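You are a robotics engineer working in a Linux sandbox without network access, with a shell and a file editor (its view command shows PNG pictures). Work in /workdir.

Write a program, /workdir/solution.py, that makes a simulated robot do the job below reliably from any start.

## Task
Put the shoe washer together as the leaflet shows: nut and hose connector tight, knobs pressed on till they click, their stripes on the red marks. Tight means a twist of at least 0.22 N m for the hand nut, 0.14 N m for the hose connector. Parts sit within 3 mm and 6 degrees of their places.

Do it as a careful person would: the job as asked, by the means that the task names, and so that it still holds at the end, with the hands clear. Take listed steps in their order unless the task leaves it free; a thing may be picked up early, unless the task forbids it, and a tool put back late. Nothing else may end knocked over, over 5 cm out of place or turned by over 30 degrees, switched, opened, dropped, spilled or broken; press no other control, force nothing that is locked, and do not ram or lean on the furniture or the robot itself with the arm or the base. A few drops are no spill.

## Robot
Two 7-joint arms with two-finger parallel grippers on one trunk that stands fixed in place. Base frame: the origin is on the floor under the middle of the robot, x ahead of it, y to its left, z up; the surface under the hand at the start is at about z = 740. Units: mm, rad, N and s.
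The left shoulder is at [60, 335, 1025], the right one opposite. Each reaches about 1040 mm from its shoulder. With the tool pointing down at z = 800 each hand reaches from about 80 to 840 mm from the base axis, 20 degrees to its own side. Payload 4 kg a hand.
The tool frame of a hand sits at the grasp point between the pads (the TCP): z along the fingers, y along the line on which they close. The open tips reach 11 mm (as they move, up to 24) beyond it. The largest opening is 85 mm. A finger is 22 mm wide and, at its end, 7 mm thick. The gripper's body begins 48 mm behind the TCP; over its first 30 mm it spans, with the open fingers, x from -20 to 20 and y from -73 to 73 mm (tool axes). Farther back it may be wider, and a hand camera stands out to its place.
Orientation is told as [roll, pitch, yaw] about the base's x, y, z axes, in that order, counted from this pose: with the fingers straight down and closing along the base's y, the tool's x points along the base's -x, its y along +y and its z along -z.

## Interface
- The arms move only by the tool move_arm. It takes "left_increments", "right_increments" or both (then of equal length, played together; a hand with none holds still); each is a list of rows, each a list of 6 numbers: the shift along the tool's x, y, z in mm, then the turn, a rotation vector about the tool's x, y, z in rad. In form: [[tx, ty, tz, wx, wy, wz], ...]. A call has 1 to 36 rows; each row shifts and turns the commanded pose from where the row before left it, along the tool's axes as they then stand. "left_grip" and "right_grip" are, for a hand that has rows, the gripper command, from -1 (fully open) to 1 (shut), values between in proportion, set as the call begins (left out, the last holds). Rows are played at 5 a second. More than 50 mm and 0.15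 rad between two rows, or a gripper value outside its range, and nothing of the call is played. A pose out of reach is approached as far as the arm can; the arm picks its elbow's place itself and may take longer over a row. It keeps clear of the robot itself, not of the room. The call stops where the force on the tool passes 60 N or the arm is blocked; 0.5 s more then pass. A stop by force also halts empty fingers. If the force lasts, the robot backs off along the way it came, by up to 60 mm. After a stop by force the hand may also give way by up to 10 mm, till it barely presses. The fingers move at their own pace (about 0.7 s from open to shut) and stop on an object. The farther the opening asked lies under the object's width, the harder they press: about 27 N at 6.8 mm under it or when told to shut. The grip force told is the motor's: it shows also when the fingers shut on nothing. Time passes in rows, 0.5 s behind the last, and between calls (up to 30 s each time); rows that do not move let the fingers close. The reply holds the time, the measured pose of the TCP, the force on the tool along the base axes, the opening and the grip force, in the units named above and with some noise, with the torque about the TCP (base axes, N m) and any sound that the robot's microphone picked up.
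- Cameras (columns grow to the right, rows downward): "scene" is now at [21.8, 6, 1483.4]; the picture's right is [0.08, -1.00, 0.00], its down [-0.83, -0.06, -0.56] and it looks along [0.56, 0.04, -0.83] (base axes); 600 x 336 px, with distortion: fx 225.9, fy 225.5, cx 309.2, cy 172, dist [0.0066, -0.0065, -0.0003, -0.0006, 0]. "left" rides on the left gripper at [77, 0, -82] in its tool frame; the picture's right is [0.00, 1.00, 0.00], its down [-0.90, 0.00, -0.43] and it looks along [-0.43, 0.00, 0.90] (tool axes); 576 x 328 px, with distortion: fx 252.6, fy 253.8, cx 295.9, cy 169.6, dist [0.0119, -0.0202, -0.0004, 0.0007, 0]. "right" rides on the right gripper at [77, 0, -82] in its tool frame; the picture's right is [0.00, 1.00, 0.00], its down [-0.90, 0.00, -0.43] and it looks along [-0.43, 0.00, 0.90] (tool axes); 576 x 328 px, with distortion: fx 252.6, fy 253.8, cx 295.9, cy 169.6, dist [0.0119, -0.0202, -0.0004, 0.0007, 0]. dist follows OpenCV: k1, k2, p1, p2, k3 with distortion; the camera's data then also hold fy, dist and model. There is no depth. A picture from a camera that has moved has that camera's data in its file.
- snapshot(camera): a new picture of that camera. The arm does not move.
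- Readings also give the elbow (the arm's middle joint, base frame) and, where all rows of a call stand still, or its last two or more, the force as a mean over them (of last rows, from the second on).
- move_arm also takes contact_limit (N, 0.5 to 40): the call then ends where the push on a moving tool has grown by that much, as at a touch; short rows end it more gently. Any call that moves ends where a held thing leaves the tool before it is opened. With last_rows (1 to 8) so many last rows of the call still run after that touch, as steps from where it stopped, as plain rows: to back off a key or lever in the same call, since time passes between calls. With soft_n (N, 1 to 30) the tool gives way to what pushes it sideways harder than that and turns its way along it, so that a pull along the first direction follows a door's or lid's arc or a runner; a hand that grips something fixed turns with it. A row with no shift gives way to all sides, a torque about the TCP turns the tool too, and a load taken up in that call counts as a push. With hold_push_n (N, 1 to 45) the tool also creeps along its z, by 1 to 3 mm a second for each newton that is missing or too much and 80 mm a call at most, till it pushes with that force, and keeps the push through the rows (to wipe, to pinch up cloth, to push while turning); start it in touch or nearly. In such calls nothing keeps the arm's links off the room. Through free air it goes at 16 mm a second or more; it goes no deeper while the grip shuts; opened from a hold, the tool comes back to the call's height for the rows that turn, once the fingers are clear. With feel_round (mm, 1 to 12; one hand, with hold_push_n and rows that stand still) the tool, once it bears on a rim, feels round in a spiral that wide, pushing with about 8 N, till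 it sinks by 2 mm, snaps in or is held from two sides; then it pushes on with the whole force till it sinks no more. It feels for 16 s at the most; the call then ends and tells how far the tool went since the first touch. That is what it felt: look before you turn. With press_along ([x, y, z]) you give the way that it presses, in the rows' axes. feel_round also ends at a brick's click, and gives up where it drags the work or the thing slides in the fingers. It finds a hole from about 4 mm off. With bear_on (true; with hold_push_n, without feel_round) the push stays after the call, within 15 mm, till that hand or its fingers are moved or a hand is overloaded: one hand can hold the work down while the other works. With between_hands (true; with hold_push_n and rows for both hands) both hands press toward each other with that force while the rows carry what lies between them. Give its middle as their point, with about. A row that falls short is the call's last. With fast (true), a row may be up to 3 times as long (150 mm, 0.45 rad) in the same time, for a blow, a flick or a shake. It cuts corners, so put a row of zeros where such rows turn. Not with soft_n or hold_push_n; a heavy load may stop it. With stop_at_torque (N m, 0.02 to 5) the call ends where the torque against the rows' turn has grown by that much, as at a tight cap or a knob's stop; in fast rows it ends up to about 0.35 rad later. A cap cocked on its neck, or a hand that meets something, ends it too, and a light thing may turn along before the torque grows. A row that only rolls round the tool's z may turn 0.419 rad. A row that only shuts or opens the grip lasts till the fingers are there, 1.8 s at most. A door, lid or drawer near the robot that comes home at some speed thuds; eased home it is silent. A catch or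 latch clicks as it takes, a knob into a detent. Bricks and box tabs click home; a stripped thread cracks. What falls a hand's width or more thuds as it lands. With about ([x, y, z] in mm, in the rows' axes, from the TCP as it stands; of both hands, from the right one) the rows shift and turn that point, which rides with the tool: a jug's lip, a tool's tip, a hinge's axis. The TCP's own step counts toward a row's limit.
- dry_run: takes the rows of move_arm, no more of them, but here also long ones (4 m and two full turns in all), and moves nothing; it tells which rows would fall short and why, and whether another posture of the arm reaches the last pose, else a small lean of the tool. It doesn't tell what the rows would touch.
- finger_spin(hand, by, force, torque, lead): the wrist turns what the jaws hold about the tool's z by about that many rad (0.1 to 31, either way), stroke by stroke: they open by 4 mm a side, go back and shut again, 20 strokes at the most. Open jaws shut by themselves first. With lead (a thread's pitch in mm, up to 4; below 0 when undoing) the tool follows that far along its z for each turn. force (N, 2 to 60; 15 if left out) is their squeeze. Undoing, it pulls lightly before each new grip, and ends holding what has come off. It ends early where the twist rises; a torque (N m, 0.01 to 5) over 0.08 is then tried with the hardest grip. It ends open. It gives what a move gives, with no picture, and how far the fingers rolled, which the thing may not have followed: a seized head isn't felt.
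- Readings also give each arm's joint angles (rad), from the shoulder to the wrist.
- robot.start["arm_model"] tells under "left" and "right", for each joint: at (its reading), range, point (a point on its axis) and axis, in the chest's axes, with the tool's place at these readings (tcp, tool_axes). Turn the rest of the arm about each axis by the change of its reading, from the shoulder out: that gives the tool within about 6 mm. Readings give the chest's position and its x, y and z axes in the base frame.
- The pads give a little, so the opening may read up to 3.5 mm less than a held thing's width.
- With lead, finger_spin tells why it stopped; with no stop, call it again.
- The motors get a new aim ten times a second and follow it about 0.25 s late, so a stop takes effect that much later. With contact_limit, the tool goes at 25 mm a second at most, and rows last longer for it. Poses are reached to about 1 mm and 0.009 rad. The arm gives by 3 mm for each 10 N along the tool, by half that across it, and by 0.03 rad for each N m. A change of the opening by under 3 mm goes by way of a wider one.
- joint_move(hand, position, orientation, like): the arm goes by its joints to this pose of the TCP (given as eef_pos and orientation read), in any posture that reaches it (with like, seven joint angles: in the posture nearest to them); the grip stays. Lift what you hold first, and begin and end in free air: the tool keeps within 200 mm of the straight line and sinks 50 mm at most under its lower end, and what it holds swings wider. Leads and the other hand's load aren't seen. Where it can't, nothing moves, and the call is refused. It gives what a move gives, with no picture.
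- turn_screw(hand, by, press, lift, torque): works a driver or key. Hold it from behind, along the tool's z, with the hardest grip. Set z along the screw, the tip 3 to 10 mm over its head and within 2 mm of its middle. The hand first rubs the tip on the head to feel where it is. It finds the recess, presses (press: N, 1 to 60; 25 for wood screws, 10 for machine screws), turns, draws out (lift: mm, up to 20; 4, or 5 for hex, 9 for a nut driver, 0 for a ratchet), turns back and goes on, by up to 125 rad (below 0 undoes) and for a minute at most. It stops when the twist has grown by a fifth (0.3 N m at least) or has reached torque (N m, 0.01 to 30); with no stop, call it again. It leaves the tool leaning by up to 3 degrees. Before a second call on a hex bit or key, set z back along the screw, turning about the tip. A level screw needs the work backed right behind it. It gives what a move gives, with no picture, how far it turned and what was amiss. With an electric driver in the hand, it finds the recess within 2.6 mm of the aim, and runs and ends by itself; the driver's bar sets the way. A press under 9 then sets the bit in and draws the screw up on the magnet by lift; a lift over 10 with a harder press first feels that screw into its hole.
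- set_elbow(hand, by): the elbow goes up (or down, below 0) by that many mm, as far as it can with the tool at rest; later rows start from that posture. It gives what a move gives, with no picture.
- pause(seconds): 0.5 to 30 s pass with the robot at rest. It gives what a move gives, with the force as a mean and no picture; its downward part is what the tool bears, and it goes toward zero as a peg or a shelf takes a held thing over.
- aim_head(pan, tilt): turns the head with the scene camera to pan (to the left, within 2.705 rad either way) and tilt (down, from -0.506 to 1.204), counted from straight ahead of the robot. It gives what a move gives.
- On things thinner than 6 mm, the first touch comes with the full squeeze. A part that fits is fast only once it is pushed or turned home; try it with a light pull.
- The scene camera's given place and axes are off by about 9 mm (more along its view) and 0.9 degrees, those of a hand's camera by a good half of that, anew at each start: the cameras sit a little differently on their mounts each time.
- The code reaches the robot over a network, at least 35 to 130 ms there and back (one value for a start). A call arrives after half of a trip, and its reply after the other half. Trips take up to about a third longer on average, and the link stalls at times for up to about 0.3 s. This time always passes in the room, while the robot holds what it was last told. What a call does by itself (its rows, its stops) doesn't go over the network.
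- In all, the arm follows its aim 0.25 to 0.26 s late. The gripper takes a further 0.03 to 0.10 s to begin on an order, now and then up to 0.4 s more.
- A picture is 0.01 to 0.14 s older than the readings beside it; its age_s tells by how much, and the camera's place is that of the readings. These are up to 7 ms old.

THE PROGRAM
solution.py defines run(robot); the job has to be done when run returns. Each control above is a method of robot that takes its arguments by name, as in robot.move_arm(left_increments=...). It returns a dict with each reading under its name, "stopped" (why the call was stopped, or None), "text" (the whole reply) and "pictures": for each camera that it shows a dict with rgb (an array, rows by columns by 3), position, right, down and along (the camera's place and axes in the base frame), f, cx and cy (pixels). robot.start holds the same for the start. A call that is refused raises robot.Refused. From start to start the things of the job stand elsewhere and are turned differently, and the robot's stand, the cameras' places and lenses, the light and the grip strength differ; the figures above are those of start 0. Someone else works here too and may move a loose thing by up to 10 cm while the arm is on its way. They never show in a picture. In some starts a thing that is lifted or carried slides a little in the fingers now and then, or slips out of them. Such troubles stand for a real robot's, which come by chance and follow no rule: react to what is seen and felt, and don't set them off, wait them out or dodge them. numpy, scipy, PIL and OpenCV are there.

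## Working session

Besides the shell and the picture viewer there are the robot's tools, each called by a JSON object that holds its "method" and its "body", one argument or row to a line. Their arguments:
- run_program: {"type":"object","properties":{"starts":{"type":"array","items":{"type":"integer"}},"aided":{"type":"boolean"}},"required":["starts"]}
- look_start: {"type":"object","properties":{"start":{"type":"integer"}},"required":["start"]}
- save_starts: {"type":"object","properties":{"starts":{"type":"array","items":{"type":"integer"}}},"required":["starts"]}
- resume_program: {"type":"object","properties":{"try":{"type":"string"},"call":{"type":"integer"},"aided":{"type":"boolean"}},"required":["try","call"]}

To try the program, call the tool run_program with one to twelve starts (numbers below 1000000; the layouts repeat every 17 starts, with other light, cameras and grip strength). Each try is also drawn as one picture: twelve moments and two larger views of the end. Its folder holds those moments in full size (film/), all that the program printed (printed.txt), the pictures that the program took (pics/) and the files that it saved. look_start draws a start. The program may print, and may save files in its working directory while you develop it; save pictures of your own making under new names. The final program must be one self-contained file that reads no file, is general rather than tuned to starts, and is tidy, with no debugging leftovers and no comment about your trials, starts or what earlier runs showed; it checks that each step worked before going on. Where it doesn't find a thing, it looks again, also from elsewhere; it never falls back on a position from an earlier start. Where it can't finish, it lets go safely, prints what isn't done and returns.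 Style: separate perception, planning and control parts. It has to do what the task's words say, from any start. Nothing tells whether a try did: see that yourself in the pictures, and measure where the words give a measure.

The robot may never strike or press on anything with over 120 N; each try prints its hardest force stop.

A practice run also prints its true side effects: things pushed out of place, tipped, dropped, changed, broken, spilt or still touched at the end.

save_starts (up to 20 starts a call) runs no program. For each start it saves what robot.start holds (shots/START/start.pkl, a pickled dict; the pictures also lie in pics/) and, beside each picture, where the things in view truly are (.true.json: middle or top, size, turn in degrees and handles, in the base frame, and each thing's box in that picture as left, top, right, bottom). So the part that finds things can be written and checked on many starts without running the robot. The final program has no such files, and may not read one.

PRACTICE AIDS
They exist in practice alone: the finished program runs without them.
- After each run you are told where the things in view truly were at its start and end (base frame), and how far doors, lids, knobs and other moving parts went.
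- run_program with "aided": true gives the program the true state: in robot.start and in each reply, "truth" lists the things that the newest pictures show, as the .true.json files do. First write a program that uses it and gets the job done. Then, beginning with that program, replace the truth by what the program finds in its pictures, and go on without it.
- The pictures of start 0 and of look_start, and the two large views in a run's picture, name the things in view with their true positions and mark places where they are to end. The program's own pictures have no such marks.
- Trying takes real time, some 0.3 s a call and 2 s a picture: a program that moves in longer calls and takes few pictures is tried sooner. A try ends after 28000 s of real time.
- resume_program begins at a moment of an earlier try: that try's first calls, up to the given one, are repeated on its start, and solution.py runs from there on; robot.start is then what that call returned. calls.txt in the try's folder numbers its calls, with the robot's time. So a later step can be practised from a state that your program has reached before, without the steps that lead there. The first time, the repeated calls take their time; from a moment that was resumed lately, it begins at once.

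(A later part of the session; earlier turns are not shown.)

View /workdir/runs/023_start220/film.png

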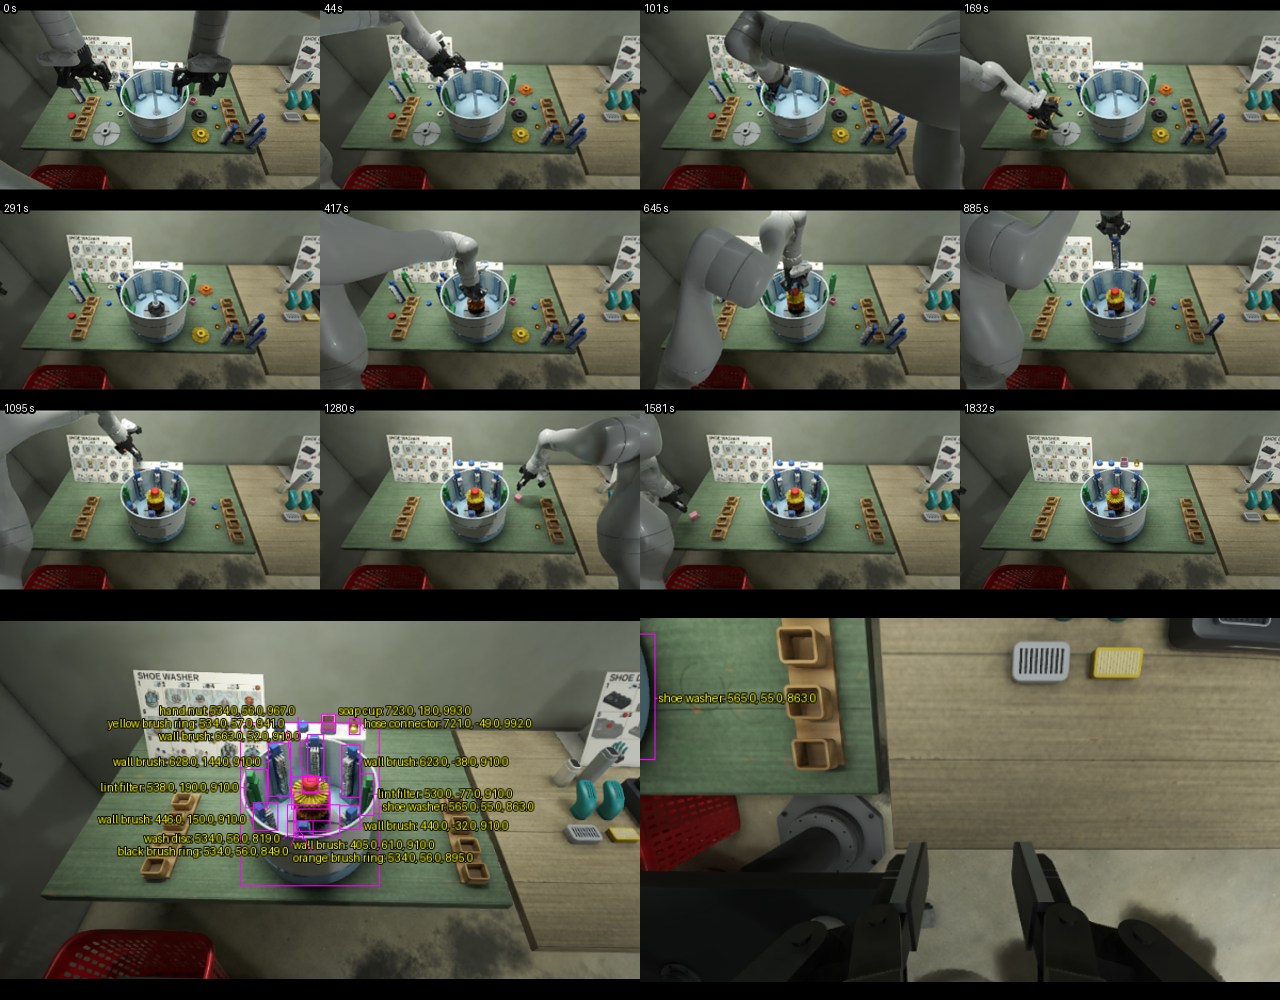

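```bash
cd /workdir; cat dev/lg.sh; cat dev/k1.py; ls runs/023_start220 runs/023_start220/film; for s in 216 217 218 219 220 221 222 223; do echo == $s; grep -iE "fail|lost|slip|drop|miss|not |again|retry|trouble|relay|moved by|hitch" runs/023_start$s/printed.txt | grep -v "again  twist" | cut -c1-170 | head -20; done
```

```text
#!/bin/bash
grep -v -E "washer  share|dry run|stroke|tighten|again  ${2:+|$2}" /workdir/runs/$1/printed.txt | sed -E 's/ r[0-9]+ c[0-9]+//; s/doubt=\[[^]]*\]//' | cut -c1-${3:-190}
from jl import *
import sys
def rect(v,W,at,z,half=30,res=0.2):
    X,Y=np.meshgrid(np.arange(half,-half,-res),np.arange(half,-half,-res),indexing='ij')
    P=apply(W,np.stack([X+at[0],Y+at[1],X*0+z],-1))
    im=np.clip(sample(v.rgb,v.project(P)),0,255)[...,::-1].astype(np.uint8).copy()
    c=int(half/res); cv2.line(im,(c,0),(c,40),(0,255,0),1); cv2.line(im,(c,c),(c,2*c),(0,255,0),1)
    d=v.eye-apply(W,(*at,z)); cv2.putText(im,f'{v.name} d{norm(d):.0f} tilt{np.degrees(np.arccos(d[2]/norm(d))):.0f}',(2,12),0,.4,(0,0,255)); return im
ims=[]
for st,ps in ((27,(75,78,85,86,87)),(23,(104,107,114,115,116)),(21,(96,99,109,110,111))):
    L=Log(16,st); W=L.log[-1]['washer']
    for p in ps: ims.append(rect(L.view(p),W,SHAFTS[0],CONSOLE_SEAT+17.6))
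grid(ims,5)
runs/023_start220:
calls.txt
film
film.png
log.pkl
pics
printed.txt
solution.py

runs/023_start220/film:
00_0s.png
01_44s.png
02_101s.png
03_169s.png
04_291s.png
05_417s.png
06_645s.png
07_885s.png
08_1095s.png
09_1280s.png
10_1581s.png
11_1832s.png
== 216
t181 r259 c101 p25 held wash disc  slip=[-0.00 -0.00 0.00 -0.00 0.00 0.00] slant=26.99 drop=34.86 w=43.70 q=[0.11 0.64 -0.75 1.29 -0.03 1.49 1.86]
t225 r301 c123 p28 held black brush ring  slip=[-0.00 -0.00 0.00 0.00 0.00 -0.00] slant=0.16 drop=59.50 w=40.00 q=[0.41 0.43 -0.58 1.45 0.24 1.33 -2.03]
t270 r345 c145 p31 held spacer  slip=[0.00 -0.00 -0.00 -0.00 0.00 -0.00] slant=0.21 drop=43.93 w=34.10 q=[0.95 0.39 0.21 1.48 -0.08 1.27 -2.06]
t314 r386 c170 p34 held orange brush ring  slip=[0.00 -0.00 0.00 0.00 0.00 0.00] slant=0.29 drop=8.92 w=40.50 q=[0.30 0.47 -0.78 1.46 0.33 1.35 1.55]
Trying again: the fingers missed the spacer.
t394 r480 c212 p40 held spacer  slip=[-0.00 0.00 -0.00 0.00 -0.00 0.00] slant=0.24 drop=0.00 w=34.20 q=[1.19 0.42 0.58 1.48 -0.23 1.30 0.42]
t425 r518 c231 p43 held yellow brush ring  slip=[0.00 0.00 0.00 0.00 0.00 0.00] slant=0.11 drop=0.00 w=40.20 q=[1.13 0.40 0.48 1.46 -0.18 1.33 0.91]
Trying again: the hand nut left the fingers.
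t453 r553 c248 p45 SEARCH  missing=[hand nut] place=[586.00 398.10 836.60]
Trying again: the hand nut left the fingers.
t491 r590 c273 p51 SEARCH  missing=[hand nut] place=[579.00 409.90 837.00]
t542 r643 c303 p58 held hand nut  slip=[0.00 0.00 0.00 -0.00 -0.00 -0.00] slant=0.16 drop=0.00 w=41.90 q=[0.74 0.40 -0.10 1.46 0.04 1.29 -1.92]
t773 r1142 c417 p65 held wall brush  slip=[0.00 -0.00 0.00 -0.00 0.00 -0.00] slant=0.24 drop=0.00 w=23.10 q=[0.34 0.30 -1.06 1.26 0.27 1.72 -1.36]
t821 r1221 c445 p68 held wall brush  slip=[-0.00 0.00 0.00 -0.00 0.00 -0.00] slant=0.49 drop=0.00 w=23.20 q=[0.04 0.61 -1.14 0.91 0.57 1.90 1.43]
t869 r1294 c472 p71 held wall brush  slip=[-0.00 0.00 -0.00 -0.00 0.00 -0.00] slant=0.21 drop=0.00 w=23.00 q=[-0.10 0.10 -1.04 1.42 0.09 1.67 -0.17]
t931 r1394 c511 p74 held wall brush  slip=[0.00 0.00 0.00 0.00 0.00 -0.00] slant=0.26 drop=0.00 w=22.80 q=[0.25 0.46 -0.50 0.93 0.22 1.80 1.73]
t987 r1485 c540 p77 held wall brush  slip=[-0.00 -0.00 0.00 -0.00 0.00 -0.00] slant=0.59 drop=0.00 w=22.80 q=[0.26 0.87 0.33 1.26 -0.29 1.07 -1.52]
t1030 r1523 c568 p81 held wall brush  slip=[-0.00 -0.00 0.00 -0.00 -0.00 -0.00] slant=46.12 drop=0.00 w=23.00 q=[0.38 0.27 -0.78 1.55 0.99 1.16 -1.40]
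t1089 r1620 c600 p84 held wall brush  slip=[0.00 0.00 0.00 -0.00 -0.00 0.00] slant=4.93 drop=0.00 w=22.40 q=[-0.14 0.98 -0.14 1.00 0.07 1.23 -2.28]
t1132 r1667 c626 p88 held wall brush  slip=[0.00 0.00 -0.00 0.00 -0.00 0.00] slant=54.89 drop=0.00 w=23.60 q=[0.27 0.82 -0.16 1.31 1.06 1.45 -2.17]
== 217
t207 r255 c101 p25 held wash disc  slip=[0.00 0.00 -0.00 0.00 0.00 0.00] slant=26.81 drop=34.86 w=44.00 q=[0.99 0.76 0.44 0.93 0.08 1.78 -2.20]
t248 r299 c125 p28 held black brush ring  slip=[0.00 0.00 -0.00 -0.00 0.00 -0.00] slant=0.40 drop=51.00 w=40.10 q=[0.82 0.49 0.36 1.29 -0.18 1.39 -1.52]
t292 r343 c147 p31 held spacer  slip=[0.00 0.00 0.00 0.00 0.00 -0.00] slant=0.00 drop=35.14 w=34.00 q=[0.79 0.61 0.13 1.10 -0.07 1.43 -1.45]
t334 r386 c171 p34 held orange brush ring  slip=[-0.00 0.00 -0.00 0.00 -0.00 -0.00] slant=0.42 drop=8.92 w=40.40 q=[0.89 0.50 0.48 1.30 -0.22 1.40 0.09]
t373 r424 c192 p37 held spacer  slip=[-0.00 0.00 0.00 -0.00 -0.00 0.00] slant=0.40 drop=0.00 w=34.70 q=[0.86 0.61 0.26 1.12 -0.15 1.42 -0.88]
t410 r461 c214 p40 held yellow brush ring  slip=[0.00 0.00 -0.00 -0.00 -0.00 0.00] slant=13.81 drop=0.00 w=40.20 q=[0.78 0.67 0.54 1.03 -0.41 1.74 -0.34]
t446 r510 c236 p43 held hand nut  slip=[0.00 -0.00 0.00 -0.00 0.00 -0.00] slant=0.31 drop=0.00 w=41.80 q=[0.91 0.61 0.34 1.12 -0.20 1.43 0.73]
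t636 r973 c323 p46 held wall brush  slip=[0.00 0.00 -0.00 0.00 0.00 0.00] slant=0.26 drop=0.00 w=22.80 q=[1.55 0.54 1.29 1.05 -0.55 1.89 -0.48]
t685 r1040 c353 p49 held wall brush  slip=[-0.00 -0.00 0.00 0.00 0.00 -0.00] slant=0.26 drop=0.00 w=16.30 q=[1.52 0.49 1.47 1.20 -0.51 1.85 -1.00]
t739 r1112 c384 p52 held wall brush  slip=[0.00 0.00 -0.00 0.00 -0.00 -0.00] slant=14.09 drop=0.00 w=23.20 q=[1.03 -0.07 0.50 1.56 -0.03 1.41 0.25]
t786 r1179 c412 p55 held wall brush  slip=[0.00 0.00 0.00 0.00 -0.00 0.00] slant=14.27 drop=0.00 w=22.60 q=[0.70 0.53 0.47 0.82 -0.01 1.72 2.04]
t854 r1254 c447 p58 held wall brush  slip=[-0.00 0.00 0.00 0.00 0.00 -0.00] slant=13.92 drop=0.00 w=16.40 q=[0.12 0.58 -0.80 0.83 0.40 1.61 0.09]
t907 r1317 c475 p61 held wall brush  slip=[-0.00 -0.00 0.00 -0.00 0.00 0.00] slant=26.59 drop=0.00 w=22.80 q=[1.17 0.61 1.20 1.01 -0.48 1.38 -0.21]
t963 r1396 c509 p66 held lint filter  slip=[0.00 0.00 -0.00 0.00 0.00 -0.00] slant=0.11 drop=0.00 w=23.00 q=[0.65 0.31 0.47 1.12 -0.14 1.74 1.34]
t1016 r1471 c540 p69 held lint filter  slip=[0.00 -0.00 0.00 -0.00 0.00 -0.00] slant=0.29 drop=0.00 w=23.10 q=[0.17 0.49 -0.72 0.94 0.33 1.81 -2.31]
t1066 r1555 c570 p72 held knob  slip=[0.07 -0.06 0.19 0.17 0.14 -0.66] slant=14.04 drop=0.00 w=32.00 q=[0.00 0.91 -1.14 0.89 0.81 1.45 -0.00]
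t1104 r1601 c592 p75 held knob  slip=[0.31 0.13 0.28 0.23 0.00 0.51] slant=26.87 drop=0.00 w=32.20 q=[0.59 0.92 0.96 0.78 -1.19 1.69 -1.61]
t1150 r1659 c619 p78 held soap cup  slip=[0.00 -0.00 0.00 -0.00 0.00 -0.00] slant=14.10 drop=0.00 w=36.40 q=[0.83 0.81 1.00 0.92 -0.64 1.44 -0.10]
t1184 r1705 c640 p81 held hose connector  slip=[-0.00 -0.00 0.00 0.00 0.00 -0.00] slant=14.21 drop=0.00 w=28.10 q=[0.34 0.66 0.29 1.00 -0.39 1.36 0.97]
== 218
t200 r259 c102 p25 held wash disc  slip=[-0.00 -0.00 0.00 -0.00 0.00 -0.00] slant=26.99 drop=34.86 w=44.10 q=[1.04 0.29 0.14 1.70 0.42 0.91 -1.14]
t237 r295 c122 p28 held black brush ring  slip=[-0.00 0.00 0.00 0.00 -0.00 0.00] slant=0.21 drop=59.50 w=39.90 q=[0.88 0.51 0.31 1.26 -0.15 1.40 -2.16]
t281 r339 c147 p31 held spacer  slip=[0.00 0.00 -0.00 0.00 -0.00 0.00] slant=0.31 drop=35.14 w=35.20 q=[0.57 0.52 -0.22 1.28 0.10 1.35 0.01]
t319 r375 c167 p34 held orange brush ring  slip=[-0.00 -0.00 -0.00 -0.00 -0.00 -0.00] slant=0.44 drop=8.92 w=40.00 q=[0.82 0.50 0.20 1.25 -0.09 1.41 0.96]
t356 r419 c188 p37 held spacer  slip=[0.00 -0.00 0.00 0.00 -0.00 0.00] slant=14.09 drop=0.00 w=34.00 q=[0.71 0.57 -0.25 1.22 0.36 1.47 1.11]
t398 r461 c212 p40 held yellow brush ring  slip=[-0.00 -0.00 0.00 0.00 0.00 0.00] slant=14.10 drop=0.00 w=40.00 q=[0.80 0.67 0.42 1.00 -0.37 1.73 -0.45]
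t440 r508 c238 p43 held hand nut  slip=[0.00 0.00 0.00 -0.00 0.00 -0.00] slant=0.16 drop=0.00 w=42.10 q=[0.79 0.50 0.15 1.30 -0.07 1.34 -0.38]
t674 r1008 c351 p54 held wall brush  slip=[-0.00 -0.00 0.00 0.00 0.00 0.00] slant=0.37 drop=0.00 w=23.20 q=[1.01 0.15 0.42 1.33 -0.05 1.68 0.18]
t730 r1089 c379 p57 held wall brush  slip=[-0.00 -0.00 0.00 -0.00 0.00 -0.00] slant=0.23 drop=0.00 w=16.70 q=[1.10 0.15 0.53 1.32 -0.07 1.69 1.77]
t782 r1162 c408 p60 held wall brush  slip=[0.00 0.00 0.00 0.00 0.00 -0.00] slant=14.09 drop=0.00 w=23.20 q=[0.87 0.57 0.68 0.78 -0.13 1.77 -1.11]
t838 r1236 c437 p63 held wall brush  slip=[-0.00 -0.00 0.00 0.00 -0.00 0.00] slant=46.07 drop=0.00 w=16.40 q=[-0.12 -0.10 -0.41 1.85 -0.86 1.24 1.52]
t901 r1322 c468 p66 held wall brush  slip=[0.00 -0.00 0.00 0.00 -0.00 0.00] slant=0.90 drop=0.00 w=23.10 q=[-0.26 0.78 0.47 1.51 -0.41 0.96 1.61]
t951 r1365 c493 p70 held wall brush  slip=[-0.00 -0.00 -0.00 0.00 0.00 -0.00] slant=46.01 drop=0.00 w=23.20 q=[0.99 0.30 0.20 1.41 0.64 0.94 -1.08]
t1006 r1453 c522 p73 held wall brush  slip=[-0.00 0.00 0.00 -0.00 -0.00 0.00] slant=16.90 drop=0.00 w=32.40 q=[0.16 0.87 0.48 1.35 -0.52 0.74 -1.28]
t1047 r1493 c548 p77 held wall brush  slip=[-0.00 0.00 -0.00 0.00 -0.00 0.00] slant=55.23 drop=0.00 w=16.30 q=[0.90 0.76 1.03 1.87 0.60 0.13 -1.48]
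t1094 r1535 c575 p81 held wall brush  slip=[0.00 -0.00 0.00 0.00 -0.00 0.00] slant=14.21 drop=0.00 w=23.10 q=[0.45 0.56 -0.35 0.75 0.45 1.82 1.72]
t1157 r1641 c608 p84 held lint filter  slip=[-0.00 -0.00 0.00 -0.00 0.00 -0.00] slant=0.29 drop=0.00 w=23.40 q=[1.01 0.36 0.90 1.14 -0.29 1.76 1.38]
t1211 r1751 c636 p87 held lint filter  slip=[0.00 -0.00 0.00 -0.00 -0.00 0.00] slant=0.40 drop=0.00 w=22.80 q=[0.40 0.31 -0.10 1.11 0.04 1.73 1.07]
t1270 r1871 c668 p90 held knob  slip=[0.06 -0.10 0.07 -0.16 -0.07 0.60] slant=13.98 drop=0.00 w=31.70 q=[0.29 0.60 -0.05 1.09 -0.09 1.23 0.48]
t1312 r1928 c694 p93 held knob  slip=[0.19 0.06 -0.02 0.01 -0.02 0.08] slant=13.81 drop=0.00 w=31.90 q=[0.54 0.84 -0.30 0.68 0.38 1.47 2.42]
== 219
t181 r239 c96 p25 held wash disc  slip=[0.00 -0.00 -0.00 0.00 0.00 -0.00] slant=26.99 drop=34.86 w=44.20 q=[0.02 0.38 -0.07 1.57 -0.48 1.18 1.66]
t220 r280 c120 p28 held black brush ring  slip=[-0.00 -0.00 -0.00 -0.00 0.00 -0.00] slant=0.42 drop=51.00 w=39.90 q=[0.35 0.43 -0.06 1.36 0.03 1.35 1.67]
t263 r322 c140 p31 held spacer  slip=[-0.00 -0.00 0.00 0.00 -0.00 -0.00] slant=0.23 drop=35.14 w=34.50 q=[0.60 0.44 0.34 1.42 -0.14 1.30 -1.84]
t308 r365 c165 p34 held orange brush ring  slip=[-0.00 0.00 -0.00 0.00 0.00 0.00] slant=14.21 drop=8.92 w=40.10 q=[0.75 0.69 -0.07 0.95 -0.02 1.27 0.26]
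t351 r412 c189 p37 held spacer  slip=[-0.00 -0.00 -0.00 -0.00 -0.00 0.00] slant=0.46 drop=0.00 w=34.80 q=[0.68 0.47 0.48 1.40 -0.22 1.33 -0.46]
t385 r448 c211 p40 held yellow brush ring  slip=[-0.00 -0.00 -0.00 0.00 -0.00 0.00] slant=0.17 drop=0.00 w=39.80 q=[0.53 0.43 0.23 1.36 -0.09 1.36 0.73]
t423 r489 c234 p43 held hand nut  slip=[0.00 -0.00 0.00 0.00 -0.00 0.00] slant=0.21 drop=0.00 w=41.90 q=[0.83 0.51 0.75 1.41 -0.35 1.36 -1.14]
t622 r1000 c332 p46 held wall brush  slip=[0.00 0.00 0.00 0.00 0.00 0.00] slant=0.24 drop=0.00 w=23.00 q=[1.06 0.12 0.63 1.37 -0.07 1.68 -0.44]
t671 r1081 c361 p49 held wall brush  slip=[-0.00 0.00 -0.00 0.00 -0.00 -0.00] slant=0.11 drop=0.00 w=23.30 q=[0.63 0.12 0.46 1.36 -0.05 1.68 0.60]
t734 r1177 c393 p52 held wall brush  slip=[-0.00 -0.00 -0.00 -0.00 -0.00 -0.00] slant=14.09 drop=0.00 w=23.30 q=[0.38 0.50 0.23 0.83 0.10 1.68 2.17]
t792 r1262 c424 p55 held wall brush  slip=[0.00 -0.00 0.00 -0.00 -0.00 -0.00] slant=0.00 drop=0.00 w=22.90 q=[0.77 0.56 -0.14 0.69 0.08 1.89 -0.06]
t837 r1332 c453 p58 held wall brush  slip=[-0.00 -0.00 0.00 -0.00 0.00 0.00] slant=26.87 drop=0.00 w=16.30 q=[0.48 0.55 -0.17 0.83 0.01 1.31 0.19]
t893 r1422 c484 p61 held wall brush  slip=[-0.00 -0.00 0.00 -0.00 -0.00 0.00] slant=27.39 drop=0.00 w=22.60 q=[0.68 0.41 0.50 1.10 -0.08 1.22 -0.26]
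t941 r1509 c513 p64 held lint filter  slip=[-0.00 0.00 0.00 -0.00 0.00 0.00] slant=27.22 drop=0.00 w=16.30 q=[0.09 -0.03 -0.04 1.59 0.07 1.11 -0.16]
t1003 r1618 c543 p67 held lint filter  slip=[0.00 0.00 0.00 -0.00 0.00 -0.00] slant=45.61 drop=0.00 w=23.50 q=[0.21 0.37 -0.03 1.31 -0.79 1.32 -1.64]
t1068 r1750 c579 p72 held knob  slip=[0.21 0.00 0.53 -0.22 0.12 0.88] slant=14.32 drop=0.00 w=32.40 q=[0.20 0.71 0.13 0.90 -0.24 1.34 0.70]
t1111 r1819 c603 p75 held knob  slip=[0.13 -0.10 -0.08 0.25 0.01 1.03] slant=13.93 drop=0.00 w=31.90 q=[0.37 0.77 0.81 0.94 -0.73 1.48 -2.10]
t1154 r1874 c627 p78 held soap cup  slip=[-0.00 0.00 0.00 -0.00 -0.00 0.00] slant=14.10 drop=0.00 w=36.10 q=[0.52 0.77 0.46 0.78 -0.26 1.40 -0.22]
t1196 r1931 c650 p81 held hose connector  slip=[-0.00 -0.00 -0.00 -0.00 0.00 -0.00] slant=26.93 drop=0.00 w=27.80 q=[0.39 0.78 -0.37 0.91 0.33 1.03 -0.16]
== 220
t185 r233 c97 p25 held wash disc  slip=[-0.00 0.00 0.00 -0.00 -0.00 0.00] slant=26.82 drop=34.86 w=44.00 q=[0.05 0.51 -0.33 1.39 -0.32 1.15 1.38]
t226 r275 c119 p28 held black brush ring  slip=[0.00 -0.00 -0.00 0.00 -0.00 -0.00] slant=0.49 drop=51.00 w=40.00 q=[0.70 0.80 0.03 0.72 -0.02 1.63 -1.23]
t273 r321 c143 p31 held spacer  slip=[0.00 0.00 -0.00 -0.00 -0.00 -0.00] slant=0.26 drop=43.93 w=35.20 q=[0.62 0.60 0.20 1.14 -0.12 1.41 -2.24]
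Trying again: the fingers missed the orange brush ring.
Trying again: no orange brush ring can be gripped.
Trying again: the fingers missed the orange brush ring.
t374 r407 c206 p42 held orange brush ring  slip=[-0.00 0.00 0.00 0.00 0.00 0.00] slant=13.69 drop=8.92 w=40.00 q=[0.72 0.73 -0.22 0.89 0.38 1.51 -1.45]
t412 r447 c227 p45 held spacer  slip=[0.00 -0.00 0.00 -0.00 0.00 0.00] slant=13.92 drop=0.00 w=34.40 q=[0.69 0.42 0.20 1.46 -0.04 1.04 -0.21]
t447 r487 c247 p48 held yellow brush ring  slip=[-0.00 0.00 0.00 -0.00 -0.00 0.00] slant=0.11 drop=0.00 w=39.90 q=[0.60 0.79 -0.23 0.74 0.16 1.62 -1.31]
t484 r536 c267 p51 held hand nut  slip=[-0.00 -0.00 0.00 0.00 -0.00 -0.00] slant=0.49 drop=0.00 w=42.00 q=[0.57 0.59 0.11 1.14 -0.07 1.40 1.92]
t682 r1012 c360 p54 held wall brush  slip=[-0.00 -0.00 -0.00 -0.00 0.00 0.00] slant=0.21 drop=0.00 w=23.30 q=[0.46 0.43 -0.39 0.95 0.16 1.78 -0.02]
t736 r1084 c389 p57 held wall brush  slip=[-0.00 -0.00 0.00 -0.00 0.00 -0.00] slant=0.31 drop=0.00 w=16.40 q=[0.65 0.26 0.33 1.17 -0.09 1.72 -1.09]
t786 r1147 c417 p60 held wall brush  slip=[0.00 0.00 0.00 0.00 -0.00 -0.00] slant=0.11 drop=0.00 w=23.30 q=[0.64 0.59 -0.56 0.73 0.31 1.88 2.09]
t840 r1212 c447 p63 held wall brush  slip=[-0.00 0.00 0.00 0.00 0.00 -0.00] slant=26.87 drop=0.00 w=23.10 q=[0.70 0.58 0.44 0.80 -0.44 1.37 0.43]
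t885 r1272 c474 p66 held wall brush  slip=[-0.00 0.00 0.00 -0.00 0.00 0.00] slant=27.10 drop=0.00 w=22.90 q=[0.77 0.60 0.59 0.79 -0.18 1.37 -0.32]
t943 r1351 c504 p69 held wall brush  slip=[0.00 -0.00 0.00 0.00 -0.00 -0.00] slant=37.13 drop=0.00 w=23.30 q=[0.48 0.66 -0.50 0.79 0.35 1.11 -0.08]
t988 r1420 c532 p72 held lint filter  slip=[0.00 0.00 -0.00 -0.00 -0.00 0.00] slant=13.81 drop=0.00 w=22.80 q=[0.04 0.55 -0.71 0.86 0.16 1.68 0.93]
t1038 r1490 c562 p75 held lint filter  slip=[-1.90 -0.72 1.44 0.62 0.38 0.11] slant=13.81 drop=0.00 w=16.60 q=[0.90 0.32 0.88 1.20 -0.24 1.48 -0.05]
t1095 r1583 c591 p78 held knob  slip=[0.01 0.05 -0.00 -0.47 -0.00 0.92] slant=26.81 drop=0.00 w=32.00 q=[-0.15 0.74 -0.62 1.05 0.19 1.04 0.50]
t1142 r1645 c615 p81 held knob  slip=[0.08 -0.02 0.13 0.71 0.03 -1.38] slant=27.10 drop=0.00 w=32.40 q=[0.36 0.93 -0.56 0.63 0.41 1.18 0.08]
== 221
Trying again: the fingers missed the wash disc.
t243 r284 c125 p30 held wash disc  slip=[-2.98 -0.15 4.83 -0.11 -0.06 -0.01] slant=26.81 drop=34.86 w=43.90 q=[-0.07 0.44 -0.73 1.60 -0.12 0.94 1.05]
Trying again: the black brush ring left the fingers.
t283 r321 c147 p32 SEARCH  missing=[black brush ring] place=[447.70 -231.50 850.60]
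t342 r377 c177 p39 held black brush ring  slip=[-0.00 0.00 0.00 -0.00 -0.00 0.00] slant=0.21 drop=51.00 w=40.00 q=[1.24 0.65 1.05 1.26 -0.56 1.53 -0.79]
t392 r420 c204 p42 held spacer  slip=[-0.00 0.00 0.00 0.00 0.00 -0.00] slant=0.26 drop=43.93 w=34.80 q=[0.47 0.53 -0.40 1.29 0.21 1.35 -2.44]
Trying again: the orange brush ring left the fingers.
t445 r462 c232 p44 SEARCH  missing=[orange brush ring] place=[678.80 -248.80 985.10]
t488 r507 c262 p51 held orange brush ring  slip=[-0.00 0.00 -0.00 -0.00 0.00 -0.00] slant=0.11 drop=8.92 w=40.10 q=[0.24 0.65 -0.90 1.23 0.50 1.48 0.49]
t532 r561 c286 p54 held spacer  slip=[0.00 -0.00 0.00 0.00 0.00 -0.00] slant=26.70 drop=0.00 w=34.40 q=[0.08 0.33 -0.54 1.73 -0.20 0.79 0.86]
t568 r610 c307 p57 held yellow brush ring  slip=[-0.00 0.00 0.00 0.00 0.00 0.00] slant=13.98 drop=0.00 w=39.80 q=[0.38 0.83 -0.83 0.88 0.46 1.83 -0.47]
t610 r662 c332 p60 held hand nut  slip=[0.00 0.00 -0.00 -0.00 -0.00 -0.00] slant=0.11 drop=0.00 w=41.80 q=[0.70 0.50 0.00 1.29 0.00 1.34 -1.49]
t829 r1151 c436 p65 held wall brush  slip=[-0.00 -0.00 -0.00 0.00 0.00 0.00] slant=0.42 drop=0.00 w=22.90 q=[-0.10 0.30 -1.10 1.27 0.27 1.73 -0.16]
t896 r1225 c472 p68 held wall brush  slip=[0.00 -0.00 0.00 0.00 -0.00 0.00] slant=0.11 drop=0.00 w=22.80 q=[-0.05 0.27 -0.98 1.28 0.22 1.71 -0.10]
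t950 r1294 c505 p71 held wall brush  slip=[-0.00 0.00 0.00 -0.00 0.00 -0.00] slant=0.16 drop=0.00 w=23.00 q=[0.19 0.50 -1.34 1.17 0.51 1.82 1.77]
t1005 r1372 c535 p74 held wall brush  slip=[0.00 -0.00 -0.00 0.00 -0.00 -0.00] slant=13.75 drop=0.00 w=16.40 q=[-0.11 0.56 -1.09 0.99 0.51 1.59 0.02]
t1058 r1445 c566 p77 held wall brush  slip=[-0.00 0.00 0.00 -0.00 -0.00 0.00] slant=14.21 drop=0.00 w=16.10 q=[-0.02 0.47 -0.80 1.02 0.30 1.52 0.14]
t1110 r1528 c598 p80 held wall brush  slip=[0.00 0.00 0.00 0.00 -0.00 0.00] slant=26.93 drop=0.00 w=22.80 q=[0.43 0.53 -0.59 0.93 0.65 1.45 -0.90]
t1166 r1612 c630 p83 held lint filter  slip=[0.00 0.00 0.00 -0.00 -0.00 0.00] slant=0.11 drop=0.00 w=16.70 q=[-0.07 0.43 -0.95 1.09 0.35 1.78 -0.75]
Trying again: the lint filter left the fingers.
== 222
t177 r237 c95 p25 held wash disc  slip=[0.00 0.00 0.00 0.00 0.00 -0.00] slant=27.27 drop=34.86 w=44.20 q=[0.64 0.31 -0.44 1.70 0.65 0.97 -1.31]
t210 r273 c113 p28 held black brush ring  slip=[0.00 -0.00 -0.00 0.00 0.00 0.00] slant=0.11 drop=51.00 w=40.40 q=[0.51 0.52 -0.39 1.26 0.19 1.39 -1.35]
t250 r310 c133 p31 held spacer  slip=[0.00 0.00 -0.00 -0.00 0.00 0.00] slant=0.16 drop=35.14 w=34.80 q=[0.49 0.49 -0.35 1.35 0.17 1.33 -0.12]
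t293 r352 c156 p34 held orange brush ring  slip=[0.00 -0.00 -0.00 -0.00 -0.00 0.00] slant=0.26 drop=8.92 w=40.30 q=[0.38 0.57 -0.63 1.25 0.33 1.43 1.68]
t334 r398 c177 p37 held spacer  slip=[0.00 -0.00 -0.00 0.00 -0.00 0.00] slant=0.16 drop=0.00 w=34.10 q=[0.50 0.49 -0.34 1.36 0.16 1.33 -0.11]
t370 r435 c197 p40 held yellow brush ring  slip=[0.00 -0.00 0.00 -0.00 0.00 -0.00] slant=14.09 drop=0.00 w=39.80 q=[0.42 0.61 -0.35 1.13 -0.03 1.52 -1.18]
t406 r475 c217 p43 held hand nut  slip=[-0.00 -0.00 -0.00 0.00 -0.00 -0.00] slant=0.11 drop=0.00 w=42.20 q=[0.59 0.47 -0.19 1.36 0.09 1.32 0.21]
t620 r1039 c316 p52 held wall brush  slip=[-0.00 -0.00 0.00 -0.00 -0.00 0.00] slant=0.41 drop=0.00 w=23.30 q=[1.29 0.22 0.47 1.24 -0.10 1.70 2.25]
t673 r1130 c346 p55 held wall brush  slip=[0.00 -0.00 0.00 -0.00 0.00 -0.00] slant=0.26 drop=0.00 w=23.20 q=[1.34 0.10 0.74 1.39 -0.07 1.68 0.12]
Trying again: the wall brush left the fingers.
t717 r1209 c373 p57 SEARCH  missing=[wall brush] place=[425.50 -420.60 998.30]
t791 r1260 c409 p64 held wall brush  slip=[0.00 0.00 0.00 0.00 -0.00 -0.00] slant=13.69 drop=0.00 w=22.80 q=[0.20 0.59 -0.92 0.87 0.73 1.88 1.49]
t850 r1355 c442 p67 held wall brush  slip=[-0.00 0.00 0.00 0.00 0.00 0.00] slant=13.81 drop=0.00 w=22.90 q=[0.60 0.53 -0.06 0.77 0.27 1.78 -1.31]
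Trying again: no way leads to the part.
t916 r1474 c480 p70 held wall brush  slip=[0.00 0.00 0.00 -0.00 -0.00 0.00] slant=0.95 drop=0.00 w=23.20 q=[-0.14 1.05 -0.12 0.84 0.10 1.24 1.35]
t964 r1516 c506 p74 held wall brush  slip=[0.00 0.00 0.00 -0.00 0.00 0.00] slant=46.18 drop=0.00 w=23.20 q=[0.49 0.34 -0.58 1.42 0.95 1.08 -1.26]
Trying again: no way leads to the part.
t1022 r1643 c548 p77 held wall brush  slip=[-0.00 0.00 -0.00 -0.00 0.00 0.00] slant=24.20 drop=0.00 w=32.30 q=[-0.08 0.99 -0.01 1.04 -0.18 1.50 0.36]
t1073 r1700 c576 p81 held wall brush  slip=[0.00 0.00 0.00 -0.00 -0.00 -0.00] slant=54.89 drop=0.00 w=16.50 q=[-0.52 0.46 -0.13 2.05 -1.49 0.76 -0.81]
t1117 r1748 c600 p85 held wall brush  slip=[0.00 0.00 -0.00 0.00 0.00 0.00] slant=0.11 drop=0.00 w=23.00 q=[0.21 0.18 -0.61 1.31 0.10 1.68 0.04]
== 223
t185 r242 c99 p25 held wash disc  slip=[-0.00 0.00 0.00 0.00 0.00 -0.00] slant=26.99 drop=34.86 w=43.90 q=[0.29 0.12 -0.08 1.92 -0.52 0.96 1.40]
t222 r284 c119 p28 held black brush ring  slip=[0.00 -0.00 -0.00 -0.00 0.00 0.00] slant=0.26 drop=51.00 w=40.00 q=[0.38 0.31 -0.43 1.58 0.13 1.28 -1.42]
t261 r321 c140 p31 held spacer  slip=[-0.00 -0.00 -0.00 -0.00 0.00 -0.00] slant=0.49 drop=43.93 w=34.90 q=[0.66 0.52 -0.38 1.32 0.18 1.33 -0.44]
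t305 r364 c164 p34 held orange brush ring  slip=[-0.00 -0.00 0.00 -0.00 -0.00 -0.00] slant=0.23 drop=8.92 w=40.00 q=[0.66 0.28 -0.04 1.60 0.01 1.26 -1.30]
t345 r403 c186 p37 held spacer  slip=[-0.00 0.00 -0.00 -0.00 0.00 -0.00] slant=14.10 drop=0.00 w=34.70 q=[0.70 0.65 -0.18 1.07 -0.06 1.60 -0.79]
Trying again: the fingers missed the yellow brush ring.
Trying again: the yellow brush ring wasn't where it had been.
t437 r485 c237 p46 held yellow brush ring  slip=[-0.00 0.00 0.00 0.00 0.00 0.00] slant=0.11 drop=0.00 w=40.00 q=[0.60 0.54 -0.51 1.26 0.26 1.41 0.03]
t471 r529 c258 p49 held hand nut  slip=[-0.00 -0.00 0.00 0.00 0.00 0.00] slant=0.00 drop=0.00 w=42.10 q=[0.44 0.63 -0.84 1.29 0.46 1.41 1.44]
t657 r1006 c349 p52 held wall brush  slip=[0.00 0.00 0.00 0.00 -0.00 0.00] slant=0.17 drop=0.00 w=23.30 q=[1.62 0.17 0.90 1.34 -0.13 1.70 0.10]
t705 r1092 c377 p55 held wall brush  slip=[-0.00 -0.00 0.00 0.00 0.00 0.00] slant=0.16 drop=0.00 w=22.90 q=[1.52 0.29 0.59 1.17 -0.16 1.73 2.23]
t764 r1185 c410 p58 held wall brush  slip=[0.00 0.00 0.00 -0.00 -0.00 -0.00] slant=0.29 drop=0.00 w=22.80 q=[0.61 -0.08 -0.07 1.55 -0.01 1.67 0.04]
t812 r1267 c439 p61 held wall brush  slip=[0.00 0.00 0.00 -0.00 -0.00 -0.00] slant=0.11 drop=0.00 w=23.60 q=[0.57 0.31 0.30 1.11 -0.09 1.74 -1.15]
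t876 r1365 c473 p64 held wall brush  slip=[0.00 0.00 0.00 0.00 0.00 0.00] slant=13.98 drop=0.00 w=22.80 q=[0.39 0.64 -1.02 0.82 0.82 1.94 1.40]
t933 r1461 c505 p67 held wall brush  slip=[-0.00 0.00 0.00 0.00 -0.00 -0.00] slant=0.29 drop=0.00 w=22.60 q=[0.52 0.56 0.02 0.70 -0.01 1.89 2.56]
t987 r1563 c534 p70 held lint filter  slip=[-0.00 -0.00 0.00 0.00 0.00 0.00] slant=0.00 drop=0.00 w=23.30 q=[0.63 0.04 0.25 1.43 -0.01 1.67 1.12]
t1047 r1689 c565 p73 held lint filter  slip=[0.00 0.00 0.00 0.00 0.00 0.00] slant=0.26 drop=0.00 w=23.30 q=[0.55 0.26 -0.17 1.18 0.04 1.71 -2.21]
t1101 r1815 c595 p76 held knob  slip=[0.25 -0.18 -0.05 -0.05 -0.05 -0.23] slant=13.92 drop=0.00 w=32.40 q=[0.47 0.72 -0.45 0.95 0.53 1.52 1.57]
t1139 r1863 c617 p79 held knob  slip=[0.17 0.05 0.30 0.02 0.13 0.11] slant=14.10 drop=0.00 w=31.90 q=[0.86 0.72 1.00 1.14 -0.83 1.54 -1.62]
t1169 r1908 c637 p82 held soap cup  slip=[-0.00 -0.00 0.00 0.00 0.00 0.00] slant=0.45 drop=0.00 w=36.30 q=[0.81 0.69 0.87 1.05 -0.51 1.61 -0.15]
```

```bash
cd /workdir; for s in 216 217 218 219 220 221 222 223; do echo == $s; grep -E "^Trying|^Not|^The" runs/023_start$s/printed.txt | cut -c1-170; done; echo; dev/lg.sh 023_start220 "lower|laid" 170 | awk '/held knob/{c++} c>=2' | head -70
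```

```text
== 216
Trying again: the fingers missed the spacer.
Trying again: the hand nut left the fingers.
Trying again: the hand nut left the fingers.
The shoe washer is together.
== 217
The shoe washer is together.
== 218
The shoe washer is together.
== 219
The shoe washer is together.
== 220
Trying again: the fingers missed the orange brush ring.
Trying again: no orange brush ring can be gripped.
Trying again: the fingers missed the orange brush ring.
Trying again: the soap cup left the fingers.
The shoe washer is together.
== 221
Trying again: the fingers missed the wash disc.
Trying again: the black brush ring left the fingers.
Trying again: the orange brush ring left the fingers.
Trying again: the lint filter left the fingers.
The shoe washer is together.
== 222
Trying again: the wall brush left the fingers.
Trying again: no way leads to the part.
Trying again: no way leads to the part.
Trying again: the knob didn't go in.
Trying again: the knob wasn't where it had been.
Trying again: the knob wasn't where it had been.
The shoe washer is together.
== 223
Trying again: the fingers missed the yellow brush ring.
Trying again: the yellow brush ring wasn't where it had been.
The shoe washer is together.

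t1142 p81 held knob  slip=[0.08 -0.02 0.13 0.71 0.03 -1.38] slant=27.10 drop=0.00 w=32.40 q=[0.36 0.93 -0.56 0.63 0.41 1.18 0.08]
t1146 p81 HEARD  what=snap
t1150 p82 seated knob  share=0.96 overlap=0.89 views=1.00 error=[0.69 0.67 2.58 -5.23]
t1161 p83 seated knob  share=0.96 overlap=0.90 views=1.00 error=[0.68 0.69 2.62 -0.14]
t1168 p83 plan soap cup @[643.2, -166.1, 782.1] yaw 58.1 lean 143 side=right cost=1.66 slant=37.00 opening=58.00 seat=[190.00 -33.00 235.00] way=set
t1168 p84 confirm soap cup @[648.7, -157.0, 740.0] yaw 147.9 lean 0 share=0.99 overlap=0.36 views=1.00 moved=[0.13 -0.25 0.00 0.00 0.00 -0.18]
t1168 p84 weak soap cup @[648.7, -157.0, 740.0] yaw 147.9 lean 0 overlap=0.34 views=0.97
t1178 p84 grip  blocked=False opening=36.00 width=36.00 F=[0.22 -0.08 0.22] M=[0.03 -0.01 -0.02] off=[0.13 -0.09 -0.34 0.00 0.01 -0.00]
t1185 p84 HEARD  what=thud
t1185 p84 STOP @[549.7, -145.5, 1046.6] yaw 34.4 lean 146 text=time: 1185.0 left_eef_pos: [382.8, 595.5, 1120.4] left_orientation: [0.002, 0.201, 3.142] left_ft_force: [-
Trying again: the soap cup left the fingers.
t1185 p84 SEARCH  missing=[soap cup] place=[549.70 -145.50 1046.60]
t1202 p87 found soap cup @[529.5, -161.1, 775.5] yaw 48.1 lean 180 m=[0.68 3.00 0.84]
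t1213 p89 reassess soap cup @[529.5, -161.7, 775.5] yaw 47.7 lean 180 share=0.75 overlap=0.64 moved=[0.65 0.01]
t1232 p92 reassess soap cup @[528.4, -161.9, 775.5] yaw 47.6 lean 180 share=0.68 overlap=0.79 moved=[1.03 0.00]
t1252 p92 plan soap cup @[531.5, -164.7, 782.2] yaw -42.4 lean 166 side=right cost=0.59 slant=14.00 opening=58.00 seat=[149.30 -246.34 35.50] way=rest
t1252 p93 confirm soap cup @[528.8, -161.7, 775.5] yaw 46.9 lean 180 share=0.78 overlap=0.95 views=1.00 moved=[0.41 0.18 0.00 0.00 -0.00 0.70]
t1261 p93 grip  blocked=False opening=36.00 width=36.00 F=[0.03 -0.02 0.03] M=[0.00 0.02 0.01] off=[-0.22 -0.25 0.02 0.21 -0.21 -0.07]
t1271 p94 held soap cup  slip=[0.00 0.00 -0.00 0.00 -0.00 0.00] slant=14.21 drop=0.00 w=36.00 q=[0.23 0.82 0.19 1.35 -0.41 0.83 -2.17]
t1289 p96 reassess soap cup @[677.0, -193.9, 775.5] yaw -132.1 lean 180 share=0.61 overlap=0.54 moved=[0.81 1.57]
t1309 p99 reassess soap cup @[676.7, -193.2, 775.5] yaw 47.7 lean 180 share=0.74 overlap=0.72 moved=[0.78 3.14]
t1324 p99 plan soap cup @[676.7, -193.2, 780.2] yaw 47.7 lean 180 side=right cost=0.00 slant=0.00 opening=58.00 seat=[149.30 -246.34 35.50] way=rest
t1324 p100 confirm soap cup @[676.8, -193.1, 775.5] yaw 47.6 lean 180 share=0.78 overlap=0.89 views=1.00 moved=[0.09 0.02 0.00 0.00 0.00 0.17]
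t1332 p100 grip  blocked=False opening=35.90 width=36.00 F=[-0.05 -0.04 1.15] M=[0.04 -0.02 0.00] off=[0.62 -0.05 -0.90 0.28 -0.00 -0.01]
t1341 p101 held soap cup  slip=[0.00 0.00 -0.00 -0.00 -0.00 -0.00] slant=0.21 drop=0.00 w=35.90 q=[0.24 0.94 0.05 1.04 -0.04 1.15 -1.70]
t1358 p103 reassess soap cup @[676.1, -193.6, 775.5] yaw -87.3 lean 180 share=0.64 overlap=0.64 moved=[0.45 0.00]
t1402 p106 reassess soap cup @[677.4, -192.9, 775.5] yaw -178.9 lean 180 share=0.66 overlap=0.78 moved=[1.52 1.60]
t1415 p106 plan soap cup @[677.4, -192.9, 780.2] yaw -88.9 lean 180 side=right cost=0.00 slant=0.00 opening=58.00 seat=[149.30 -246.34 35.50] way=rest
t1415 p107 confirm soap cup @[677.5, -193.4, 775.5] yaw -177.5 lean 180 share=0.73 overlap=0.88 views=1.00 moved=[-0.07 -0.51 -0.00 -0.00 0.00 -1.40]
t1423 p107 grip  blocked=False opening=36.10 width=36.00 F=[0.16 0.08 0.39] M=[0.05 -0.02 0.01] off=[-0.49 -0.30 -0.40 0.00 0.11 -0.11]
t1431 p108 held soap cup  slip=[0.00 0.00 -0.00 -0.00 -0.00 -0.00] slant=0.11 drop=0.00 w=36.10 q=[0.03 1.00 -0.45 1.01 0.40 1.21 -0.42]
t1448 p110 reassess soap cup @[675.9, -195.4, 775.5] yaw -89.3 lean 180 share=0.70 overlap=0.61 moved=[1.42 0.01]
t1492 p113 reassess soap cup @[676.5, -195.1, 775.5] yaw -90.5 lean 180 share=0.66 overlap=0.77 moved=[0.68 0.02]
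t1516 p113 plan soap cup @[662.4, -195.0, 779.3] yaw -0.5 lean 125 side=left cost=2.58 slant=55.00 opening=58.00 seat=[-37.33 601.34 17.94] way=rest
t1516 p114 confirm soap cup @[676.5, -195.3, 775.5] yaw -90.3 lean 180 share=0.63 overlap=0.51 views=1.00 moved=[0.24 0.02 -0.00 0.00 -0.00 -0.23]
t1523 p114 grip  blocked=False opening=36.20 width=36.00 F=[0.19 -0.23 -0.16] M=[0.02 0.00 0.01] off=[0.09 1.05 -0.88 0.19 0.29 -0.21]
t1552 p115 held soap cup  slip=[-2.44 -0.28 1.81 -0.01 -2.36 0.04] slant=35.01 drop=0.00 w=36.20 q=[-0.78 0.90 0.30 1.40 -0.91 1.22 -0.86]
t1571 p117 reassess soap cup @[515.3, 660.3, 758.0] yaw 23.8 lean 90 share=0.91 overlap=0.95 moved=[1.45 1.57]
t1588 p120 reassess soap cup @[515.0, 659.8, 758.0] yaw 26.7 lean 90 share=0.86 overlap=0.90 moved=[0.56 0.01]
t1600 p120 plan soap cup @[543.0, 632.2, 772.1] yaw -44.6 lean 145 side=left cost=1.88 slant=35.00 opening=58.00 seat=[-24.35 590.20 -0.07] way=rest
t1600 p121 confirm soap cup @[515.1, 659.9, 758.0] yaw -9.0 lean 90 share=0.76 overlap=0.95 views=1.00 moved=[-0.00 -0.13 0.05 -0.28 -0.00 -0.00]
t1607 p121 grip  blocked=False opening=35.90 width=36.00 F=[-0.07 -0.06 -0.06] M=[-0.03 0.01 0.03] off=[-0.09 -0.56 0.05 0.11 0.28 -0.00]
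t1621 p121 ELBOW  sag=57.23 now=[455.70 383.60 1163.60] q=[-0.12 1.23 0.23 0.85 0.57 1.64 -2.24]
t1621 p122 held soap cup  slip=[-0.00 -0.00 0.00 0.00 -0.00 -0.00] slant=55.12 drop=0.00 w=35.90 q=[-0.12 1.23 0.23 0.85 0.57 1.64 -2.24]
t1634 p124 reassess soap cup @[527.7, 648.0, 740.0] yaw -44.6 lean 0 share=0.98 overlap=0.85 moved=[0.62 0.00]
t1638 p124 plan soap cup @[533.3, 642.5, 782.7] yaw 135.4 lean 153 side=left cost=1.25 slant=27.00 opening=58.00 seat=[190.00 -33.00 235.00] way=set
t1638 p125 confirm soap cup @[527.7, 648.0, 740.0] yaw -44.6 lean 0 share=0.98 overlap=0.91 views=1.00 moved=[0.01 -0.01 -0.00 0.00 -0.00 -0.06]
t1646 p125 grip  blocked=False opening=36.20 width=36.00 F=[0.08 0.05 0.16] M=[-0.01 0.02 0.00] off=[-0.55 -0.31 -0.32 -0.06 0.10 -0.21]
t1660 p126 held soap cup  slip=[-0.00 0.00 0.00 -0.00 0.00 0.00] slant=26.87 drop=0.00 w=36.20 q=[0.34 0.79 -0.51 0.86 0.66 1.20 -0.75]
t1666 p127 seated soap cup  share=0.99 overlap=0.67 views=1.00 error=[-0.39 -0.17 0.19 -0.17]
t1682 p127 plan hose connector @[476.6, -273.4, 768.8] yaw -67.1 lean 153 side=right cost=1.57 slant=27.00 opening=50.50 seat=[190.00 -100.00 235.00] way=screw
t1682 p128 confirm hose connector @[480.0, -281.8, 740.0] yaw 0.7 lean 0 share=1.00 overlap=0.89 views=1.00 moved=[0.13 -0.88 0.00 0.00 -0.00 -7.19]
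t1688 p128 grip  blocked=False opening=28.30 width=28.50 F=[0.31 -0.02 0.26] M=[0.01 -0.02 0.01] off=[-0.37 -0.27 -0.74 0.13 -0.18 -0.02]
t1700 p129 held hose connector  slip=[0.00 0.00 0.00 -0.00 0.00 -0.00] slant=26.70 drop=0.00 w=28.30 q=[0.05 0.85 -0.99 1.02 0.96 1.19 -0.67]
t1703 p129 thread  low=-0.90 high=1.30 height=4.87
t1802 p130 seated hose connector  share=1.00 overlap=0.64 views=1.00 error=[-0.13 -0.26 -1.40 -0.08]
t1821 p133 seated hand nut  share=0.71 overlap=0.51 views=3.00 error=[0.36 -0.18 -2.31 0.48]
t1821 p133 seated wall brush  share=0.69 overlap=0.89 views=2.86 error=[-0.08 -0.81 0.22 2.02]
t1821 p133 seated wall brush  share=0.85 overlap=0.87 views=2.80 error=[-0.08 -0.27 -0.00 -1.91]
t1821 p133 seated wall brush  share=0.73 overlap=0.90 views=2.04 error=[-0.53 -0.58 0.33 -3.20]
t1821 p133 seated wall brush  share=0.74 overlap=0.81 views=2.73 error=[1.07 -0.11 1.56 0.37]
t1821 p133 seated wall brush  share=0.77 overlap=0.82 views=2.81 error=[0.65 -0.36 0.87 2.29]
t1821 p133 seated wall brush  share=0.84 overlap=0.82 views=2.75 error=[1.87 0.71 0.02 3.38]
t1821 p133 seated lint filter  share=0.72 overlap=0.81 views=2.81 error=[-0.92 -0.29 -0.44 -1.37]
t1821 p133 seated lint filter  share=0.75 overlap=0.79 views=2.60 error=[-0.70 -1.32 1.70 -2.06]
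t1821 p133 seated knob  share=0.96 overlap=0.88 views=2.80 error=[0.88 -0.02 0.01 1.29]
t1821 p133 seated knob  share=0.92 overlap=0.87 views=2.74 error=[0.73 -0.17 0.10 1.90]
t1821 p133 seated soap cup  share=0.95 overlap=0.63 views=2.92 error=[-0.69 -0.09 -0.19 0.71]
t1821 p133 seated hose connector  share=0.87 overlap=0.62 views=3.00 error=[-0.07 -0.57 -0.35 0.13]
The shoe washer is together.
```

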